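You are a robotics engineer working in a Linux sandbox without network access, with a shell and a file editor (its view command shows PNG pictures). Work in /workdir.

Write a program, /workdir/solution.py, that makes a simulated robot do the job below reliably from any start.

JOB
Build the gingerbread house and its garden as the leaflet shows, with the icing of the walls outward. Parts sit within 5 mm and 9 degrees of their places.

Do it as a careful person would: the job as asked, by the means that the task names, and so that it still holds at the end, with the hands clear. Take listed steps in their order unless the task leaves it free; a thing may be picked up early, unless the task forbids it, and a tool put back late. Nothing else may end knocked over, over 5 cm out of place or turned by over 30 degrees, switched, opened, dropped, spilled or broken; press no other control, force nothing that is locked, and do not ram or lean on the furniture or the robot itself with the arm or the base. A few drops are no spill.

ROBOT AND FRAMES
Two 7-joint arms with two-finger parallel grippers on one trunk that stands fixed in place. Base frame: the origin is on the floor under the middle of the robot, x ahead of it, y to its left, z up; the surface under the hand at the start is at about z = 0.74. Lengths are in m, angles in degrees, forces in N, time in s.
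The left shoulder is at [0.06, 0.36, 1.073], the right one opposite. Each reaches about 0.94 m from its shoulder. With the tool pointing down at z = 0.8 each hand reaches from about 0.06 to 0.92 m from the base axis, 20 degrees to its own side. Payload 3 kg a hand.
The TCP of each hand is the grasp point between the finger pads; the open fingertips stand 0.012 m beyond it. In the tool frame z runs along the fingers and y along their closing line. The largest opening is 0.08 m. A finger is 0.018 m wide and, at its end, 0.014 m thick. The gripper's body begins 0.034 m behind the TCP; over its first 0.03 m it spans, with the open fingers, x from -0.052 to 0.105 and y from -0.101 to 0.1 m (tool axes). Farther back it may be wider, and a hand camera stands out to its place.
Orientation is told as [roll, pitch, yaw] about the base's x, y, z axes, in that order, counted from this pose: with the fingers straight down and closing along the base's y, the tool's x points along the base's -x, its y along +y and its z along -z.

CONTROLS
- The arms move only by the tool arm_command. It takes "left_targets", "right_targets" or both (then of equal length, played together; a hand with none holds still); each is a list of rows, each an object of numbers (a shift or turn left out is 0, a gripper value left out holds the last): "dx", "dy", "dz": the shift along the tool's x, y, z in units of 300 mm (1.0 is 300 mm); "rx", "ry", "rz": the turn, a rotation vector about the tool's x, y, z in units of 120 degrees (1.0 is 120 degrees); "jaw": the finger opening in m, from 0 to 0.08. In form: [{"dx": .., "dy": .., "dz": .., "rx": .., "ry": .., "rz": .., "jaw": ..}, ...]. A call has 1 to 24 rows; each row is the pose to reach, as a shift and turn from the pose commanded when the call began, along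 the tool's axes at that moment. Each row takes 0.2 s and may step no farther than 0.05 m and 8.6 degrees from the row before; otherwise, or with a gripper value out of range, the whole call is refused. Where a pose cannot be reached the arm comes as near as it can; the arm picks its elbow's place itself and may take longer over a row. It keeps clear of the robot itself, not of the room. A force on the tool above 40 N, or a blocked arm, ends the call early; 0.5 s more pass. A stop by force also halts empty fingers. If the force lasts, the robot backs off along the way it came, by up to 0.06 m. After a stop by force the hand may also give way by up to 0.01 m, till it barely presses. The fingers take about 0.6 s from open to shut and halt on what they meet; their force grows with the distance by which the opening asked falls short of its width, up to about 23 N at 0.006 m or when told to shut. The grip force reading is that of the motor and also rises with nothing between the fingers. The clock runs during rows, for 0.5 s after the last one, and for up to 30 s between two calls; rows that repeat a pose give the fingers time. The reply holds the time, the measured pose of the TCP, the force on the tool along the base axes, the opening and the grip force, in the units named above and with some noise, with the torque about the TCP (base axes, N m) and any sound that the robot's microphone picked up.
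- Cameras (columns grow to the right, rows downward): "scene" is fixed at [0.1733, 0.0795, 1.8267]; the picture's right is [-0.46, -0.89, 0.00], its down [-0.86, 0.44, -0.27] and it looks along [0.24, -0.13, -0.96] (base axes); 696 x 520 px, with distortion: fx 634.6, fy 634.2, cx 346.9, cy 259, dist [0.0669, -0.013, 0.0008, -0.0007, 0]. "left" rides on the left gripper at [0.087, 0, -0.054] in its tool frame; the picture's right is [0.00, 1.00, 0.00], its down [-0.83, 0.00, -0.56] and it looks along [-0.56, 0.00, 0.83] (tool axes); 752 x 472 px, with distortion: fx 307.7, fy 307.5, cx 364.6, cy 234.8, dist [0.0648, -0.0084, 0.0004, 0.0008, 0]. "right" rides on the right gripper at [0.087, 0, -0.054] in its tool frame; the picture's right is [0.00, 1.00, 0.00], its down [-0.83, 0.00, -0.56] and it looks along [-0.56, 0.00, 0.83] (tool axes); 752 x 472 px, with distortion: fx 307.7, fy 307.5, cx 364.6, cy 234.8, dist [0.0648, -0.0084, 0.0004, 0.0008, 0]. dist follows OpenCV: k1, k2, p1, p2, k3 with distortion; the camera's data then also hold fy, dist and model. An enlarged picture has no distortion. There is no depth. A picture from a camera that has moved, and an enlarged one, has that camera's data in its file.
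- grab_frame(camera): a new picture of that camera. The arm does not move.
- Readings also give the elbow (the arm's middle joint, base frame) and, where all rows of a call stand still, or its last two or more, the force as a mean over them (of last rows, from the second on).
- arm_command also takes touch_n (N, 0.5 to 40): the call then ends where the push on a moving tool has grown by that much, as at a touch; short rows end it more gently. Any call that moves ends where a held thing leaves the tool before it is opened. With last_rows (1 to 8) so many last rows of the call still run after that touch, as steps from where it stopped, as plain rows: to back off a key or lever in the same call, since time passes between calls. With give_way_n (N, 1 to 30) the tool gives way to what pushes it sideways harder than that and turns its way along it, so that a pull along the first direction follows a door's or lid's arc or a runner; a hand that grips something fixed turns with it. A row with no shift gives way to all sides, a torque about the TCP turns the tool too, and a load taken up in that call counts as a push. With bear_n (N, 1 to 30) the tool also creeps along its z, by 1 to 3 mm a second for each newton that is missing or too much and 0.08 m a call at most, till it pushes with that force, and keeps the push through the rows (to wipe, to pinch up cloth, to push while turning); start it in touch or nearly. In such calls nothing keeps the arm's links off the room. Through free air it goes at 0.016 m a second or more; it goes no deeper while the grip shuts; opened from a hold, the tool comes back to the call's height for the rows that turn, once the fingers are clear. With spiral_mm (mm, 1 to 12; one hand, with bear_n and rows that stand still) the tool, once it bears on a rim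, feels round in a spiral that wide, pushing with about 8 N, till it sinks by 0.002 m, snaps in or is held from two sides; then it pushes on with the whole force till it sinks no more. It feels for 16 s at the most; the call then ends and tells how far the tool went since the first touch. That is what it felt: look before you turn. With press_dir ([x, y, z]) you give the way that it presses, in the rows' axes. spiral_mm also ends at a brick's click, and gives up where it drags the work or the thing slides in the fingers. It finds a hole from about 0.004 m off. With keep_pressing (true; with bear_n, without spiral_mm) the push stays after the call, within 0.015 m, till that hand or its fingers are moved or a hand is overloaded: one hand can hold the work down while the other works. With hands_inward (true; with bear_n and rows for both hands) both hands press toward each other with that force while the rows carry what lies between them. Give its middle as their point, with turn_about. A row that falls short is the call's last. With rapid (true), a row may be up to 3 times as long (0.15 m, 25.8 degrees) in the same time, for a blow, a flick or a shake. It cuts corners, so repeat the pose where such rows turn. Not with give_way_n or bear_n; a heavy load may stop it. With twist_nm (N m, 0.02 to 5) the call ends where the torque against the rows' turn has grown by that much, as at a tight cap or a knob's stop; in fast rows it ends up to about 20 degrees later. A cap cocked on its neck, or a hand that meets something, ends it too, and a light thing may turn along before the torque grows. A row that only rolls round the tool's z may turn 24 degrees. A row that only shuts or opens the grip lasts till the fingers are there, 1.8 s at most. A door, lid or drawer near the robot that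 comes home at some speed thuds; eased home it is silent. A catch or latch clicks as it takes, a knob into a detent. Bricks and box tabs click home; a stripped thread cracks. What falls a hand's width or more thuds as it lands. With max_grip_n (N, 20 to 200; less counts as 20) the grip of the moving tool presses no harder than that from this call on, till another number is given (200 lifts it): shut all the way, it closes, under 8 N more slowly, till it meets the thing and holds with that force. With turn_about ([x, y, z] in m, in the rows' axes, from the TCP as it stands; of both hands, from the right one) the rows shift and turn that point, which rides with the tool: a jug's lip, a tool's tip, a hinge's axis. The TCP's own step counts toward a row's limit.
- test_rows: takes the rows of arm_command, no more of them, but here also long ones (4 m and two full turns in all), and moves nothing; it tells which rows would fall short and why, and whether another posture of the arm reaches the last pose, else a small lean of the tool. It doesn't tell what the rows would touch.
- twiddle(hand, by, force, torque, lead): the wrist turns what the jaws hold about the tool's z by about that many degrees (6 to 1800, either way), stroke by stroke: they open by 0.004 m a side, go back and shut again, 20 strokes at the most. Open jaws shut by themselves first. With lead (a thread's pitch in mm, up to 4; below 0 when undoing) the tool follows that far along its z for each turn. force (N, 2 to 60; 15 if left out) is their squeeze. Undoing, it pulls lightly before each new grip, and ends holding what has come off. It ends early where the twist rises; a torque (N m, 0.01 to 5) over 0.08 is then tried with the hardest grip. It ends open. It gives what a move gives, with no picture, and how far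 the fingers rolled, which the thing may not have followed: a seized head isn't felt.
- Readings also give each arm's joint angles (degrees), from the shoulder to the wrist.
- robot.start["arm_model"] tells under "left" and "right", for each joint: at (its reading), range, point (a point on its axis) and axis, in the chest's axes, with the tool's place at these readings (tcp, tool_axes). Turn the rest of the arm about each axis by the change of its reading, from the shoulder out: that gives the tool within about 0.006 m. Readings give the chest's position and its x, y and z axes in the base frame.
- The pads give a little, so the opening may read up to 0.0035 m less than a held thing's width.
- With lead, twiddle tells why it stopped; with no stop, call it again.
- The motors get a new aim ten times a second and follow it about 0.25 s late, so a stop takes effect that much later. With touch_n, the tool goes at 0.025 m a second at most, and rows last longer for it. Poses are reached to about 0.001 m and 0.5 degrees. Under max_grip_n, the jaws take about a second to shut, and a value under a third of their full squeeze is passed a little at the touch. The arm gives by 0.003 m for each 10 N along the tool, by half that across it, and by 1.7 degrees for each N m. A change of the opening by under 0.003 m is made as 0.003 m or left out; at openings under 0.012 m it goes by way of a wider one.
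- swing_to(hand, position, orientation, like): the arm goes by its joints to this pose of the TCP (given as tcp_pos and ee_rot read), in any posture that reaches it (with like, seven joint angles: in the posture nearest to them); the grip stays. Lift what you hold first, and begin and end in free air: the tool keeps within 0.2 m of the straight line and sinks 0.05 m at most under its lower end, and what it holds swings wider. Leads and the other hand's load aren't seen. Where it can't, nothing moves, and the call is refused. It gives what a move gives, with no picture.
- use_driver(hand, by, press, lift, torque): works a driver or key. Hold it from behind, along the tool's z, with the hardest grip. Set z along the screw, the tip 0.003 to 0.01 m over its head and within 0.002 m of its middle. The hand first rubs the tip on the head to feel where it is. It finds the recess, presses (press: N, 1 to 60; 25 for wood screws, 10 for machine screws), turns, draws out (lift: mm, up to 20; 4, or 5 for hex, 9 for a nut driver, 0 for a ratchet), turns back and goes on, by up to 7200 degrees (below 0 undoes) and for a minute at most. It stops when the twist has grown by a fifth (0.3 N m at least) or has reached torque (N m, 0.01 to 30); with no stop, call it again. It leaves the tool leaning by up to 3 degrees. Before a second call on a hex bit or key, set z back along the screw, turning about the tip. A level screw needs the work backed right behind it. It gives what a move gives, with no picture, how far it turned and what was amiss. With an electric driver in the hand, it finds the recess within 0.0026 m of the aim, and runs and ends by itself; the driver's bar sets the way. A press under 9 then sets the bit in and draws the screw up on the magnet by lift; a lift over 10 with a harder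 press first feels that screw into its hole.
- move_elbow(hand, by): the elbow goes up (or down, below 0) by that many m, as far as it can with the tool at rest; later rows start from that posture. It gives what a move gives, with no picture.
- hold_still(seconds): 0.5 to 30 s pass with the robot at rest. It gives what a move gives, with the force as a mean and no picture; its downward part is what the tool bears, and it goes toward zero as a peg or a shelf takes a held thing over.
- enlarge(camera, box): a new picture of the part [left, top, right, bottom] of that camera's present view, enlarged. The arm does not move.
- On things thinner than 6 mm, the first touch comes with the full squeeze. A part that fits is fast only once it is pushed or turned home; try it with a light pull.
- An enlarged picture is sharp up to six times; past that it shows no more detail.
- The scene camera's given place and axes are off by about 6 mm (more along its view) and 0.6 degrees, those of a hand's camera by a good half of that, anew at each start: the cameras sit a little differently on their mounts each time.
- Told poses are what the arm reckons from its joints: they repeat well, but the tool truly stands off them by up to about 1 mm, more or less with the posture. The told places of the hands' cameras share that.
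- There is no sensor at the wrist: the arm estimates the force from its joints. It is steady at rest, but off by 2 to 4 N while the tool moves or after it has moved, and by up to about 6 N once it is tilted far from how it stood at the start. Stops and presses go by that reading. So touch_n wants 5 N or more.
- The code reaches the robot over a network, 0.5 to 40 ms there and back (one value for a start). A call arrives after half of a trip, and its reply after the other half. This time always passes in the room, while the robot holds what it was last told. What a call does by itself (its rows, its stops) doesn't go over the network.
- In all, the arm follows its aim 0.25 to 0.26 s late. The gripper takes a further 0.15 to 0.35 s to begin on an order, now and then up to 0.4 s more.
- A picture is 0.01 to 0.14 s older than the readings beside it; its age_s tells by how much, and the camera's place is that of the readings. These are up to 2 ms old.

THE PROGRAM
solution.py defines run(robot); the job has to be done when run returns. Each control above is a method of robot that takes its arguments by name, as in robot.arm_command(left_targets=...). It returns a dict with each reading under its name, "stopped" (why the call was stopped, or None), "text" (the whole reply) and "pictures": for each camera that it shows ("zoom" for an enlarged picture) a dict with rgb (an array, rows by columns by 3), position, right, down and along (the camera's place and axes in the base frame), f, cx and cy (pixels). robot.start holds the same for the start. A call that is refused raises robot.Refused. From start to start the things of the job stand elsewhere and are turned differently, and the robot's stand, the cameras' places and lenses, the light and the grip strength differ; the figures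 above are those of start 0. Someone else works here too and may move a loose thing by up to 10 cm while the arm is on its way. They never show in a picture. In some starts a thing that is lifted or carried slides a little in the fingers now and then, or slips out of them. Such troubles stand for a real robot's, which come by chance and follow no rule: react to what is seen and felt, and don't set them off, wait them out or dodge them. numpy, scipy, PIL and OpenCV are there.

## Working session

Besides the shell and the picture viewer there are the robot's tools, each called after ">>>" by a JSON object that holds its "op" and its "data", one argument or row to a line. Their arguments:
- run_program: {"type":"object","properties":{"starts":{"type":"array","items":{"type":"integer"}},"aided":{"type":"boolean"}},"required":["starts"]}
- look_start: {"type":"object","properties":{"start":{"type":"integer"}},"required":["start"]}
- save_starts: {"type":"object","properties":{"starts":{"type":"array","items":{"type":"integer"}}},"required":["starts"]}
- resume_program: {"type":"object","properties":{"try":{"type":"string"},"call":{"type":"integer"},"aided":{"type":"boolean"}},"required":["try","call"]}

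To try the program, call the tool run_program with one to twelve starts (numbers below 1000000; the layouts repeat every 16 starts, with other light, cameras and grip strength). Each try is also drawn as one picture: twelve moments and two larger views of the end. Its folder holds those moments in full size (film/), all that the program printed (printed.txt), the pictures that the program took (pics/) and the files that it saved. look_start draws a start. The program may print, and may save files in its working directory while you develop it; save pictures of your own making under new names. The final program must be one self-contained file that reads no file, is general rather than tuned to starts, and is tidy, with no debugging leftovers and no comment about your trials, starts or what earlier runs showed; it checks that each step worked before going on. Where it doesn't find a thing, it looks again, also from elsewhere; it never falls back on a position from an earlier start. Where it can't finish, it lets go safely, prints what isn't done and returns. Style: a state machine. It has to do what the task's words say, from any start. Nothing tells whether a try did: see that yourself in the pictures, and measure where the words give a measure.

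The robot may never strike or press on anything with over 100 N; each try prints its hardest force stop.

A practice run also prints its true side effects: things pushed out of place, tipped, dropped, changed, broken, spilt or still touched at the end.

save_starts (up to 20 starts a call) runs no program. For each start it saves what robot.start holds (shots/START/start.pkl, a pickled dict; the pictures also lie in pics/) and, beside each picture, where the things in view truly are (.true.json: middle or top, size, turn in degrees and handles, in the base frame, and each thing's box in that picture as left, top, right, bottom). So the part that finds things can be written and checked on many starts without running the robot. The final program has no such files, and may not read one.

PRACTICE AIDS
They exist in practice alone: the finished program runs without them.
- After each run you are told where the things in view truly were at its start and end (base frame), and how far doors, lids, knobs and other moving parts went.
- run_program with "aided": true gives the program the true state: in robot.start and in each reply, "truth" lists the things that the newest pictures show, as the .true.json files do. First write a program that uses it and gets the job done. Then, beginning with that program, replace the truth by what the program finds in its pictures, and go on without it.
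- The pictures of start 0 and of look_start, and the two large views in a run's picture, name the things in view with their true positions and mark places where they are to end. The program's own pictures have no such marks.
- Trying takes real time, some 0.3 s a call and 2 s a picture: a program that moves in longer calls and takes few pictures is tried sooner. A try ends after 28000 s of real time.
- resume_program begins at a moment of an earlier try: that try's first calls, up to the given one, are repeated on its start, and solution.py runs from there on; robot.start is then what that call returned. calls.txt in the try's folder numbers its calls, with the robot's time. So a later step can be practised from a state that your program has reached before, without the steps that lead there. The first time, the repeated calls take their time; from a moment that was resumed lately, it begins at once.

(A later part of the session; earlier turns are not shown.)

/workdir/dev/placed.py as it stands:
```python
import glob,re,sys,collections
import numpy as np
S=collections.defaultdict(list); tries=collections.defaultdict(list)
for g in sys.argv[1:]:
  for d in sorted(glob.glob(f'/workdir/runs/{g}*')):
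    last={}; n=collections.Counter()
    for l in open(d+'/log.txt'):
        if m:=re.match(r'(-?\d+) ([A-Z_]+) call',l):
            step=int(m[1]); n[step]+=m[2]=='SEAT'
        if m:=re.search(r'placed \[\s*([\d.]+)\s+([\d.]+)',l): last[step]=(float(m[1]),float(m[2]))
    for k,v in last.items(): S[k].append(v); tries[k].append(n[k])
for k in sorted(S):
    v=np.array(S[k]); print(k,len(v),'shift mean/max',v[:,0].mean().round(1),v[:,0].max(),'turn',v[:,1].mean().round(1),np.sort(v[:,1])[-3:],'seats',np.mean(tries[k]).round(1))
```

>>> {"op": "run_program", "data": {
  "starts": [170,164,158,166,167,168,169,171]
}}

```text
start 170: the program ran to its end; ended at 2063 s after 1163 calls; force stops 0; side effects: none; picture: runs/072_start170/film.png
truly, at the start (base frame, m): iced house base middle [0.515, 0.03, 0.75], turned -90.0 degrees; back gable middle [0.605, 0.367, 0.798], turned -90.0 degrees; front gable middle [0.55, 0.283, 0.798], turned -90.0 degrees; side wall middle [0.495, 0.378, 0.781], turned -90.0 degrees; side wall middle [0.495, 0.272, 0.781], turned -90.0 degrees; lower tree half middle [0.44, 0.378, 0.783], turned -90.0 degrees; gingerbread fence middle [0.385, 0.378, 0.767], turned -90.0 degrees; lower tree half middle [0.44, 0.272, 0.783], turned -90.0 degrees; gingerbread fence middle [0.385, 0.272, 0.767], turned -90.0 degrees; upper tree half middle [0.605, 0.255, 0.782], turned -90.0 degrees; roof panel middle [0.567, -0.213, 0.769], turned -90.0 degrees; candy cane middle [0.429, -0.198, 0.782], turned -90.0 degrees; upper tree half middle [0.55, 0.395, 0.782], turned -90.0 degrees; roof panel middle [0.585, -0.322, 0.769], turned -123.0 degrees; candy cane middle [0.429, -0.334, 0.782], turned -90.0 degrees; sugar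 stick middle [0.477, -0.265, 0.765], turned -90.0 degrees
truly, at the end (base frame, m): iced house base middle [0.515, 0.03, 0.75], turned -90.0 degrees; back gable middle [0.591, 0.03, 0.8], turned 90.0 degrees; front gable middle [0.499, 0.03, 0.8], turned -90.0 degrees; side wall middle [0.544, -0.012, 0.783], turned 0.0 degrees; lower tree half middle [0.559, 0.138, 0.785], turned 90.0 degrees; gingerbread fence middle [0.425, 0.129, 0.769], turned -90.0 degrees; lower tree half middle [0.559, -0.077, 0.785], turned -90.0 degrees; gingerbread fence middle [0.425, -0.068, 0.769], turned -90.0 degrees; upper tree half middle [0.558, -0.078, 0.798], turned 180.0 degrees; roof panel middle [0.544, -0.006, 0.844], turned -90.0 degrees; candy cane middle [0.463, -0.045, 0.784], turned -91.0 degrees; upper tree half middle [0.56, 0.139, 0.798], turned 0.0 degrees; roof panel middle [0.544, 0.067, 0.844], turned -90.0 degrees; candy cane middle [0.463, 0.106, 0.784], turned 88.0 degrees; sugar stick middle [0.545, 0.03, 0.861], turned 0.0 degrees; red gumdrop middle [0.463, 0.05, 0.764], turned 169.0 degrees

start 164: the program ran to its end; ended at 1551 s after 981 calls; force stops 0; side effects: none; picture: runs/072_start164/film.png
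truly, at the start (base frame, m): iced house base middle [0.487, 0.037, 0.75], turned -94.0 degrees; back gable middle [0.555, 0.367, 0.798], turned -90.0 degrees; front gable middle [0.5, 0.283, 0.798], turned -90.0 degrees; side wall middle [0.445, 0.378, 0.781], turned -90.0 degrees; side wall middle [0.445, 0.272, 0.781], turned -90.0 degrees; lower tree half middle [0.39, 0.378, 0.783], turned -90.0 degrees; gingerbread fence middle [0.335, 0.378, 0.767], turned -90.0 degrees; lower tree half middle [0.39, 0.272, 0.783], turned -90.0 degrees; gingerbread fence middle [0.335, 0.272, 0.767], turned -90.0 degrees; upper tree half middle [0.555, 0.255, 0.782], turned -90.0 degrees; roof panel middle [0.517, -0.213, 0.769], turned -90.0 degrees; candy cane middle [0.379, -0.198, 0.782], turned -90.0 degrees; upper tree half middle [0.5, 0.395, 0.782], turned -90.0 degrees; roof panel middle [0.581, -0.334, 0.769], turned 12.0 degrees; candy cane middle [0.379, -0.334, 0.782], turned -90.0 degrees; sugar stick middle [0.427, -0.265, 0.765], turned -90.0 degrees
truly, at the end (base frame, m): iced house base middle [0.487, 0.037, 0.75], turned -94.0 degrees; back gable middle [0.563, 0.032, 0.8], turned 86.0 degrees; front gable middle [0.471, 0.038, 0.8], turned -94.0 degrees; side wall middle [0.52, 0.077, 0.783], turned 176.0 degrees; side wall middle [0.514, -0.007, 0.783], turned -4.0 degrees; lower tree half middle [0.539, 0.141, 0.785], turned 86.0 degrees; gingerbread fence middle [0.405, 0.141, 0.769], turned -95.0 degrees; lower tree half middle [0.523, -0.073, 0.785], turned -94.0 degrees; gingerbread fence middle [0.39, -0.054, 0.769], turned -94.0 degrees; upper tree half middle [0.522, -0.073, 0.798], turned 176.0 degrees; roof panel middle [0.514, -0.002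, 0.844], turned -94.0 degrees; candy cane middle [0.43, -0.035, 0.784], turned -95.0 degrees; upper tree half middle [0.538, 0.141, 0.798], turned 176.0 degrees; roof panel middle [0.519, 0.072, 0.844], turned 86.0 degrees; candy cane middle [0.441, 0.116, 0.784], turned 85.0 degrees; sugar stick middle [0.517, 0.035, 0.861], turned -4.0 degrees

start 158: the program ran to its end; ended at 1488 s after 922 calls; force stops 0; side effects: none; picture: runs/072_start158/film.png
truly, at the start (base frame, m): iced house base middle [0.478, -0.104, 0.75], turned -88.0 degrees; back gable middle [0.555, 0.217, 0.798], turned -90.0 degrees; front gable middle [0.5, 0.133, 0.798], turned -90.0 degrees; side wall middle [0.445, 0.228, 0.781], turned -90.0 degrees; side wall middle [0.445, 0.122, 0.781], turned -90.0 degrees; lower tree half middle [0.39, 0.228, 0.783], turned -90.0 degrees; gingerbread fence middle [0.335, 0.228, 0.767], turned -90.0 degrees; lower tree half middle [0.39, 0.122, 0.783], turned -90.0 degrees; gingerbread fence middle [0.335, 0.122, 0.767], turned -90.0 degrees; upper tree half middle [0.555, 0.105, 0.782], turned -90.0 degrees; roof panel middle [0.491, -0.369, 0.769], turned -89.0 degrees; candy cane middle [0.353, -0.357, 0.782], turned -89.0 degrees; upper tree half middle [0.5, 0.245, 0.782], turned -90.0 degrees; roof panel middle [0.577, -0.481, 0.767], turned -97.0 degrees; candy cane middle [0.355, -0.493, 0.782], turned -89.0 degrees; sugar stick middle [0.402, -0.423, 0.765], turned -89.0 degrees
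truly, at the end (base frame, m): iced house base middle [0.477, -0.105, 0.75], turned -88.0 degrees; back gable middle [0.553, -0.101, 0.8], turned 92.0 degrees; front gable middle [0.461, -0.105, 0.8], turned -88.0 degrees; side wall middle [0.505, -0.062, 0.783], turned -178.0 degrees; side wall middle [0.508, -0.145, 0.783], turned 2.0 degrees; lower tree half middle [0.518, 0.004, 0.785], turned -88.0 degrees; gingerbread fence middle [0.383, -0.01, 0.769], turned -88.0 degrees; lower tree half middle [0.524, -0.211, 0.785], turned -88.0 degrees; gingerbread fence middle [0.39, -0.205, 0.769], turned -88.0 degrees; upper tree half middle [0.524, -0.211, 0.798], turned -178.0 degrees; roof panel middle [0.508, -0.14, 0.844], turned -88.0 degrees; candy cane middle [0.427, -0.182, 0.784], turned -88.0 degrees; upper tree half middle [0.517, 0.005, 0.798], turned -178.0 degrees; roof panel middle [0.506, -0.066, 0.844], turned -88.0 degrees; candy cane middle [0.422, -0.031, 0.784], turned 92.0 degrees; sugar stick middle [0.507, -0.103, 0.861], turned 2.0 degrees

start 166: the program ran to its end; ended at 1403 s after 874 calls; force stops 0; side effects: none; picture: runs/072_start166/film.png
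truly, at the start (base frame, m): iced house base middle [0.584, -0.016, 0.75], turned -91.0 degrees; back gable middle [0.654, 0.319, 0.798], turned -88.0 degrees; front gable middle [0.602, 0.233, 0.798], turned -88.0 degrees; side wall middle [0.544, 0.326, 0.781], turned -88.0 degrees; side wall middle [0.548, 0.22, 0.781], turned -88.0 degrees; lower tree half middle [0.489, 0.324, 0.783], turned -88.0 degrees; gingerbread fence middle [0.434, 0.322, 0.767], turned -88.0 degrees; lower tree half middle [0.493, 0.218, 0.783], turned -88.0 degrees; gingerbread fence middle [0.438, 0.216, 0.767], turned -88.0 degrees; upper tree half middle [0.658, 0.207, 0.782], turned -88.0 degrees; roof panel middle [0.616, -0.272, 0.769], turned -89.0 degrees; candy cane middle [0.477, -0.259, 0.782], turned -89.0 degrees; upper tree half middle [0.598, 0.345, 0.782], turned -88.0 degrees; roof panel middle [0.663, -0.387, 0.769], turned 150.0 degrees; candy cane middle [0.479, -0.395, 0.782], turned -89.0 degrees; sugar stick middle [0.526, -0.325, 0.765], turned -89.0 degrees
truly, at the end (base frame, m): iced house base middle [0.584, -0.016, 0.75], turned -91.0 degrees; back gable middle [0.66, -0.017, 0.8], turned 89.0 degrees; front gable middle [0.568, -0.016, 0.8], turned -91.0 degrees; side wall middle [0.614, 0.025, 0.783], turned 179.0 degrees; lower tree half middle [0.63, 0.091, 0.785], turned 89.0 degrees; gingerbread fence middle [0.496, 0.083, 0.769], turned -92.0 degrees; lower tree half middle [0.626, -0.125, 0.785], turned -91.0 degrees; gingerbread fence middle [0.492, -0.112, 0.769], turned -91.0 degrees; upper tree half middle [0.625, -0.125, 0.798], turned 179.0 degrees; roof panel middle [0.615, 0.02, 0.844], turned -91.0 degrees; candy cane middle [0.531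, -0.091, 0.784], turned -91.0 degrees; upper tree half middle [0.629, 0.092, 0.798], turned -1.0 degrees; roof panel middle [0.613, -0.053, 0.844], turned 89.0 degrees; candy cane middle [0.533, 0.06, 0.784], turned 89.0 degrees; sugar stick middle [0.614, -0.016, 0.861], turned 179.0 degrees; red gumdrop middle [0.495, -0.035, 0.764], turned 79.0 degrees

start 167: the program ran to its end; ended at 1696 s after 1067 calls; force stops 0; side effects: none; picture: runs/072_start167/film.png
truly, at the start (base frame, m): iced house base middle [0.471, -0.118, 0.75], turned -89.0 degrees; back gable middle [0.55, 0.206, 0.798], turned -94.0 degrees; front gable middle [0.488, 0.126, 0.798], turned -94.0 degrees; side wall middle [0.441, 0.225, 0.781], turned -94.0 degrees; side wall middle [0.433, 0.119, 0.781], turned -94.0 degrees; lower tree half middle [0.386, 0.229, 0.783], turned -94.0 degrees; gingerbread fence middle [0.331, 0.234, 0.767], turned -94.0 degrees; lower tree half middle [0.378, 0.124, 0.783], turned -94.0 degrees; gingerbread fence middle [0.323, 0.128, 0.767], turned -94.0 degrees; upper tree half middle [0.541, 0.094, 0.782], turned -94.0 degrees; roof panel middle [0.514, -0.376, 0.769], turned -92.0 degrees; candy cane middle [0.376, -0.357, 0.782], turned -92.0 degrees; upper tree half middle [0.497, 0.238, 0.782], turned -94.0 degrees; roof panel middle [0.586, -0.504, 0.768], turned -116.0 degrees; candy cane middle [0.372, -0.493, 0.782], turned -92.0 degrees; sugar stick middle [0.422, -0.425, 0.765], turned -92.0 degrees
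truly, at the end (base frame, m): iced house base middle [0.47, -0.118, 0.75], turned -90.0 degrees; back gable middle [0.547, -0.117, 0.8], turned 90.0 degrees; front gable middle [0.454, -0.118, 0.8], turned -89.0 degrees; side wall middle [0.5, -0.076, 0.783], turned -179.0 degrees; side wall middle [0.5, -0.159, 0.783], turned 0.0 degrees; lower tree half middle [0.514, -0.01, 0.785], turned -90.0 degrees; gingerbread fence middle [0.38, -0.021, 0.769], turned -89.0 degrees; lower tree half middle [0.515, -0.225, 0.785], turned -89.0 degrees; gingerbread fence middle [0.381, -0.216, 0.769], turned -89.0 degrees; upper tree half middle [0.515, -0.226, 0.798], turned -179.0 degrees; roof panel middle [0.5, -0.154, 0.844], turned -90.0 degrees; candy cane middle [0.419, -0.194, 0.784], turned -88.0 degrees; upper tree half middle [0.513, -0.01, 0.798], turned 180.0 degrees; roof panel middle [0.499, -0.081, 0.844], turned -90.0 degrees; candy cane middle [0.418, -0.043, 0.784], turned 90.0 degrees; sugar stick middle [0.5, -0.117, 0.861], turned -180.0 degrees

start 168: the program ran to its end; ended at 1204 s after 749 calls; force stops 0; side effects: none; picture: runs/072_start168/film.png
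truly, at the start (base frame, m): iced house base middle [0.577, 0.043, 0.75], turned 18.0 degrees; back gable middle [0.698, 0.363, 0.798], turned -90.0 degrees; front gable middle [0.642, 0.279, 0.798], turned -90.0 degrees; side wall middle [0.588, 0.374, 0.781], turned -90.0 degrees; side wall middle [0.587, 0.268, 0.781], turned -90.0 degrees; lower tree half middle [0.533, 0.375, 0.783], turned -90.0 degrees; gingerbread fence middle [0.478, 0.375, 0.767], turned -90.0 degrees; lower tree half middle [0.532, 0.269, 0.783], turned -90.0 degrees; gingerbread fence middle [0.477, 0.269, 0.767], turned -90.0 degrees; upper tree half middle [0.697, 0.251, 0.782], turned -90.0 degrees; roof panel middle [0.669, -0.216, 0.769], turned -90.0 degrees; candy cane middle [0.531, -0.201, 0.782], turned -90.0 degrees; upper tree half middle [0.643, 0.391, 0.782], turned -90.0 degrees; roof panel middle [0.676, -0.336, 0.769], turned 25.0 degrees; candy cane middle [0.531, -0.337, 0.782], turned -90.0 degrees; sugar stick middle [0.596, -0.131, 0.747], turned -1.0 degrees
truly, at the end (base frame, m): iced house base middle [0.577, 0.043, 0.75], turned 18.0 degrees; back gable middle [0.553, 0.115, 0.8], turned -162.0 degrees; front gable middle [0.581, 0.027, 0.8], turned 18.0 degrees; lower tree half middle [0.461, 0.053, 0.785], turned -163.0 degrees; gingerbread fence middle [0.51, -0.072, 0.769], turned 18.0 degrees; lower tree half middle [0.666, 0.116, 0.785], turned 18.0 degrees; gingerbread fence middle [0.698, -0.014, 0.769], turned 18.0 degrees; upper tree half middle [0.667, 0.116, 0.798], turned -72.0 degrees; roof panel middle [0.602, 0.082, 0.844], turned 18.0 degrees; candy cane middle [0.52, -0.03, 0.784], turned -162.0 degrees; upper tree half middle [0.46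, 0.053, 0.798], turned -73.0 degrees; roof panel middle [0.532, 0.06, 0.844], turned -162.0 degrees; candy cane middle [0.665, 0.016, 0.784], turned 16.0 degrees; sugar stick middle [0.567, 0.071, 0.861], turned -72.0 degrees; red gumdrop middle [0.572, -0.014, 0.764], turned -136.0 degrees; green gumdrop middle [0.584, -0.05, 0.764], turned -4.0 degrees

start 169: the program ran to its end; ended at 1596 s after 981 calls; force stops 0; side effects: none; picture: runs/072_start169/film.png
truly, at the start (base frame, m): iced house base middle [0.425, -0.02, 0.75], turned 14.0 degrees; back gable middle [0.546, 0.319, 0.798], turned -89.0 degrees; front gable middle [0.493, 0.233, 0.798], turned -89.0 degrees; side wall middle [0.435, 0.327, 0.781], turned -89.0 degrees; side wall middle [0.438, 0.221, 0.781], turned -89.0 degrees; lower tree half middle [0.38, 0.325, 0.783], turned -89.0 degrees; gingerbread fence middle [0.325, 0.324, 0.767], turned -89.0 degrees; lower tree half middle [0.383, 0.219, 0.783], turned -89.0 degrees; gingerbread fence middle [0.328, 0.218, 0.767], turned -89.0 degrees; upper tree half middle [0.548, 0.207, 0.782], turned -89.0 degrees; roof panel middle [0.51, -0.274, 0.769], turned -92.0 degrees; candy cane middle [0.373, -0.255, 0.782], turned -92.0 degrees; upper tree half middle [0.49, 0.345, 0.782], turned -89.0 degrees; roof panel middle [0.527, -0.395, 0.769], turned 14.0 degrees; candy cane middle [0.369, -0.391, 0.782], turned -92.0 degrees; sugar stick middle [0.419, -0.323, 0.765], turned -92.0 degrees
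truly, at the end (base frame, m): iced house base middle [0.425, -0.02, 0.75], turned 14.0 degrees; back gable middle [0.407, 0.053, 0.8], turned -166.0 degrees; front gable middle [0.429, -0.036, 0.8], turned 13.0 degrees; side wall middle [0.378, -0.001, 0.783], turned -76.0 degrees; lower tree half middle [0.31, -0.003, 0.785], turned 13.0 degrees; gingerbread fence middle [0.351, -0.131, 0.769], turned 14.0 degrees; lower tree half middle [0.52, 0.048, 0.785], turned 13.0 degrees; gingerbread fence middle [0.542, -0.084, 0.769], turned 13.0 degrees; upper tree half middle [0.52, 0.047, 0.798], turned -77.0 degrees; roof panel middle [0.454, 0.017, 0.844], turned -166.0 degrees; candy cane middle [0.364, -0.088, 0.784], turned -166.0 degrees; upper tree half middle [0.31, -0.003, 0.798], turned -76.0 degrees; roof panel middle [0.382, 0.001, 0.844], turned -166.0 degrees; candy cane middle [0.511, -0.053, 0.784], turned 15.0 degrees; sugar stick middle [0.418, 0.008, 0.861], turned 104.0 degrees; red gumdrop middle [0.418, -0.075, 0.764], turned 30.0 degrees

start 171: the program ran to its end; ended at 1569 s after 978 calls; force stops 0; side effects: none; picture: runs/072_start171/film.png
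truly, at the start (base frame, m): iced house base middle [0.567, -0.053, 0.75], turned 91.0 degrees; back gable middle [0.655, 0.267, 0.798], turned -90.0 degrees; front gable middle [0.6, 0.183, 0.798], turned -90.0 degrees; side wall middle [0.545, 0.278, 0.781], turned -90.0 degrees; side wall middle [0.545, 0.172, 0.781], turned -90.0 degrees; lower tree half middle [0.49, 0.278, 0.783], turned -90.0 degrees; gingerbread fence middle [0.435, 0.278, 0.767], turned -90.0 degrees; lower tree half middle [0.49, 0.172, 0.783], turned -90.0 degrees; gingerbread fence middle [0.435, 0.172, 0.767], turned -90.0 degrees; upper tree half middle [0.655, 0.155, 0.782], turned -90.0 degrees; roof panel middle [0.625, -0.291, 0.769], turned 144.0 degrees; candy cane middle [0.476, -0.306, 0.782], turned -92.0 degrees; upper tree half middle [0.6, 0.295, 0.782], turned -90.0 degrees; roof panel middle [0.611, -0.428, 0.769], turned -91.0 degrees; candy cane middle [0.473, -0.442, 0.782], turned -91.0 degrees; sugar stick middle [0.522, -0.374, 0.765], turned -91.0 degrees
truly, at the end (base frame, m): iced house base middle [0.567, -0.053, 0.75], turned 91.0 degrees; back gable middle [0.491, -0.055, 0.8], turned -89.0 degrees; front gable middle [0.583, -0.053, 0.8], turned 91.0 degrees; side wall middle [0.537, -0.095, 0.783], turned 1.0 degrees; lower tree half middle [0.525, -0.161, 0.785], turned -89.0 degrees; gingerbread fence middle [0.659, -0.149, 0.769], turned 91.0 degrees; lower tree half middle [0.522, 0.054, 0.785], turned -89.0 degrees; gingerbread fence middle [0.655, 0.046, 0.769], turned 91.0 degrees; upper tree half middle [0.523, 0.055, 0.798], turned -179.0 degrees; roof panel middle [0.536, -0.017, 0.844], turned -89.0 degrees; candy cane middle [0.617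, 0.024, 0.784], turned 92.0 degrees; upper tree half middle [0.526, -0.162, 0.798], turned -179.0 degrees; roof panel middle [0.538, -0.09, 0.844], turned -89.0 degrees; candy cane middle [0.62, -0.128, 0.784], turned -89.0 degrees; sugar stick middle [0.537, -0.054, 0.861], turned -179.0 degrees; red gumdrop middle [0.619, -0.072, 0.764], turned 112.0 degrees
```

```bash
cd /workdir && python dev/sum.py 072 | cut -c1-700; python dev/placed.py 072 | cut -c1-200 | tail -30; for d in runs/072*; do echo $d; cat $d/printed.txt; done
```

```text
== 072_start158
-1@0: #37fit_=0.00 #81fit_=0.00 #82fit_=0.00 #87fit_=0.00 #88fit_=0.00 #90fit_=0.00 #91fit_=0.00 #94fit_=0.00 #95fit_=0.00 #97fit_=0.00 #98fit_=0.00 FLIPPED roof panel
0@60: DRAG@66 push(lollipop [-144.    0.] cost -8.5 way [0. 0.] tool [ 531.8 -280.6  758.5   -0.9   -5.2 -172.7]) #132refi=0.00 #136fit_=0.00 #137fit_=0.00 l0.6  [0.6 0.6]s-0.2
11@383: r7.6 detour(lollipop) r5.6 MEASURE@433[ 0.5 -0.4 -0.2 1.2 0.2 -1.1] [VERI: does not sit in its place] l1.7  [0.9 1.3]s0
17@710: r8.6 detour(red gumdrop) r3.9  [1. 0.2]s-0.1
-1@831: candy cane: no longer in its place
END calls 922 cpu 205
== 072_start164
0@60: r4.5 detour(green gumdrop) l0.7 stop(SE102) stop(SE103) [SEAT: was held up 10 mm over its place] MEASURE@107[ -0.2 0.5 -11.2 0.3 -0.3 0.5]  [0.3 0.1]s-0.2
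10@382: l2.3 stop(CA392 arm_command row 2 (left hand): the held thing left the tool; the commanded pose is now the) [CARR: the left hand was held up] SEARCH@396 #342fit_=0.01 l2.4  [1.4 0.5]s0.1
19@748: r10.1 [SEAT: the base was not seen in its place] MEASURE@785[ 0.5 0.2 0.9 0.2 -0.7 0.1] stop(SE803)  [1.5 0.8]s1.9
-1@814: lollipop: no longer in its place
11@837: l1.7 [VERI: does not sit in its place] l1.6 [VERI: does not sit in its place] l1.6 [VERI: does not sit in its place] l1.8 [VERI: does not sit in its place]
END calls 981 cpu 181
== 072_start166
5@195: r1.4 [PICK: the fingers closed to 0 mm] #196refi=0.02 #197refi=0.02 r1.3  [0.9 0.2]s-0.1
11@379: l8.3 stop(CA403 arm_command row 23 (left hand): the held thing left the tool; the commanded pose is now th) [CARR: the left hand was held up] SEARCH@408 #330fit_=0.00 #331fit_=0.00 r11.4 chance detour(lollipop) r6.7 MEASURE@469[-0. 0.2 -0.7 -0.2 0.5 0.6]  [1.8 2.8]s0.7
14@608: r7.3 [SEAT: the base was not seen in its place] MEASURE@646[ 0.5 0. -0.4 0. -0.3 -0. ]  [0.3 0. ]s0.7
-1@816: lollipop: no longer in its place
END calls 874 cpu 171
== 072_start167
0@60: l0.7 stop(CA72) [CARR: the left hand was held up] MEASURE@76[ -0.7 1.4 -29.9 0.7 -0.3 0.9]  [0.3 1.4]s-0.2
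4@197: r1.1 stop(SE222) stop(SE223) [SEAT: was held up 3 mm over its place] MEASURE@227[-0.2 -0.1 -3.4 -0. -0.1 -2.4]  [0.8 0.3]s0.6
6@279: r5.0 detour(lollipop) r5.3  [0.6 0.1]s0.9
14@606: r2.9 detour(red gumdrop) stop(SE632) r6.6  [1.5 0.1]s0.2
15@665: r8.1 detour(green gumdrop) r6.9 MEASURE@713[ 4. 0.2 0.1 0.3 -16.7 0.2]  [1.1 0.1]s0.7
16@742: r7.8 detour(green gumdrop) r3.6  [0.8 0.1]s0.6
17@801: r8.0 chance detour(red gumdrop) r11.4 detour(red gumdrop) r4.5  [0.5 0.1]s0.3
-1@934: lollipop: no longer in its place
11@959: l1.9 [VERI: does not sit in its place] l1.7 [VERI: does not sit in its place] l2.8  [1.3 2.3]s0
END calls 1067 cpu 238
== 072_start168
14@525: r6.3 #462appr=0.00 #463refi=0.00 SEARCH@549 #472fit_=0.00 #473fit_=0.00 r6.5  [0.3 0. ]s0.3
END calls 749 cpu 169
== 072_start169
11@369: r3.4 detour(lollipop) r6.2 MEASURE@417[-0.1 0.7 0.9 1.1 -0.6 -0.6]  [2. 4.1]s0.4
14@548: r6.1 MEASURE@569[ 1.5 -0.5 -0.4 -1.2 -5.5 0.4]  [1.4 0.1]s-0.7
15@598: r6.4 #500appr=0.00 #501refi=0.00 SEARCH@626 #508fit_=0.00 #509fit_=0.00 r6.7  [1.3 0.1]s-0.3
-1@779: lollipop: no longer in its place
11@801: l2.0 [VERI: does not sit in its place] r3.5 MEASURE@863[-1.3 -0. -0.3 0.1 2.4 -0.6] [VERI: does not sit in its place] l1.8 MEASURE@933[-1.1 0.4 -0.7 0.8 1.6 -0.6]  [0.3 1. ]s-0.1
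END calls 981 cpu 218
== 072_start170
11@383: DRAG@391 drag(lollipop [128.   0.] cost -7.7 way [0. 0.] tool [ 553.9 -130.9  793.2   27.5    4.6  -89.3]) #338refi=0.00 #339refi=0.00 #342fit_=0.00 #343fit_=0.00 DRAG@429 drag(lollipop [-12. -10.] cost 4.4 way [0. 0.] tool [ 540.7 -140.8  783.7    0.2    1.2 -146. ]) DRAG@461 drag(lollipop [-144.    0.] cost 1.8 way [0. 0.] tool [ 534.5 -142.7  778.6   -0.7   -0.2   97.5]) #369refi=0.00 #370refi=0.00 #375fit_=0.00 #376fit_=0.00 #380fit_=0.00 #381fit_=0.00 r2.5 detour(red gumdrop) DRAG@530 drag(lollipop [-144.    0.] cost -0.8 way [0. 0.] tool [ 530.7 -140.2  768.     0.6   -3.3   95.2]) stop(DR541) #400refi=0.00 #401refi=0.00 #406fit_=0.00 #407fit_=0.00 DRAG@567 drag(lollipop [-128.
13@852: r7.6 detour(red gumdrop) stop(SE879) r2.1 MEASURE@902[ 1. -1.8 -0.1 -1.2 -1.7 1.7] stop(SE923)  [1.6 2.7]s-0.3
17@1029: r3.5 MEASURE@1050[ 0.1 0. 0.1 0.6 -0.4 0.7]  [0.6 0.2]s0.3
18@1078: l3.0 stop(SE1100) stop(SE1101) [SEAT: was held up 9 mm over its place] MEASURE@1105[ 0.6 0. -0.3 -0.2 -0.9 0. ]  [0.9 0.6]s0.2
END calls 1163 cpu 304
== 072_start171
11@360: r4.1 detour(lollipop) r5.4 MEASURE@408[ 0.2 0.7 0.1 0.5 -0.4 -0. ]  [2.2 5.7]s0.0
15@579: r3.5 detour(green gumdrop) r7.7 detour(green gumdrop) r6.9  [0.8 0. ]s-0.7
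16@666: r9.0 detour(green gumdrop) r2.8  [0.5 0.1]s0.7
-1@805: lollipop: no longer in its place
-1@856: lollipop: no longer in its place
11@875: r3.9 [VERI: does not sit in its place] r1.6 [VERI: does not sit in its place] r1.2  [2.3 4.5]s0
END calls 978 cpu 214
0 8 shift mean/max 0.5 0.7 turn 0.7 [0.7 0.7 1.4] seats 1.2
1 8 shift mean/max 0.4 0.7 turn 0.6 [0.6 0.7 0.8] seats 1.0
2 8 shift mean/max 0.9 1.8 turn 0.7 [0.7 1.1 2. ] seats 1.0
3 8 shift mean/max 0.8 1.4 turn 0.8 [1.3 1.3 1.3] seats 1.0
4 8 shift mean/max 0.7 1.0 turn 0.6 [0.7 0.9 0.9] seats 1.1
5 8 shift mean/max 0.6 1.2 turn 0.3 [0.4 0.5 0.5] seats 1.0
6 8 shift mean/max 0.5 1.0 turn 0.5 [0.6 0.6 0.8] seats 1.1
7 8 shift mean/max 0.6 1.1 turn 0.8 [1.  1.3 1.3] seats 1.0
8 8 shift mean/max 0.5 1.0 turn 0.8 [1.  1.1 1.3] seats 1.0
9 8 shift mean/max 2.0 3.7 turn 1.0 [1.5 1.7 2.5] seats 1.0
10 8 shift mean/max 1.2 2.4 turn 0.8 [0.8 1.2 1.3] seats 1.0
11 7 shift mean/max 1.3 2.7 turn 2.3 [2.3 4.3 4.5] seats 1.9
12 8 shift mean/max 1.2 1.6 turn 2.2 [2.8 2.9 3.5] seats 1.0
13 8 shift mean/max 1.5 1.7 turn 2.5 [2.9 2.9 3.6] seats 1.2
14 8 shift mean/max 1.1 1.6 turn 0.1 [0.1 0.1 0.1] seats 1.2
15 8 shift mean/max 1.0 1.3 turn 0.0 [0.1 0.1 0.1] seats 1.4
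16 8 shift mean/max 0.8 1.2 turn 0.1 [0.1 0.1 0.2] seats 1.2
17 8 shift mean/max 0.6 1.0 turn 0.1 [0.2 0.2 0.2] seats 1.4
18 8 shift mean/max 0.7 1.2 turn 0.6 [0.6 0.8 1. ] seats 1.1
19 8 shift mean/max 1.0 1.6 turn 0.8 [0.9 0.9 1.3] seats 1.1
runs/072_start158
runs/072_start164
runs/072_start166
runs/072_start167
runs/072_start168
runs/072_start169
runs/072_start170
runs/072_start171
```

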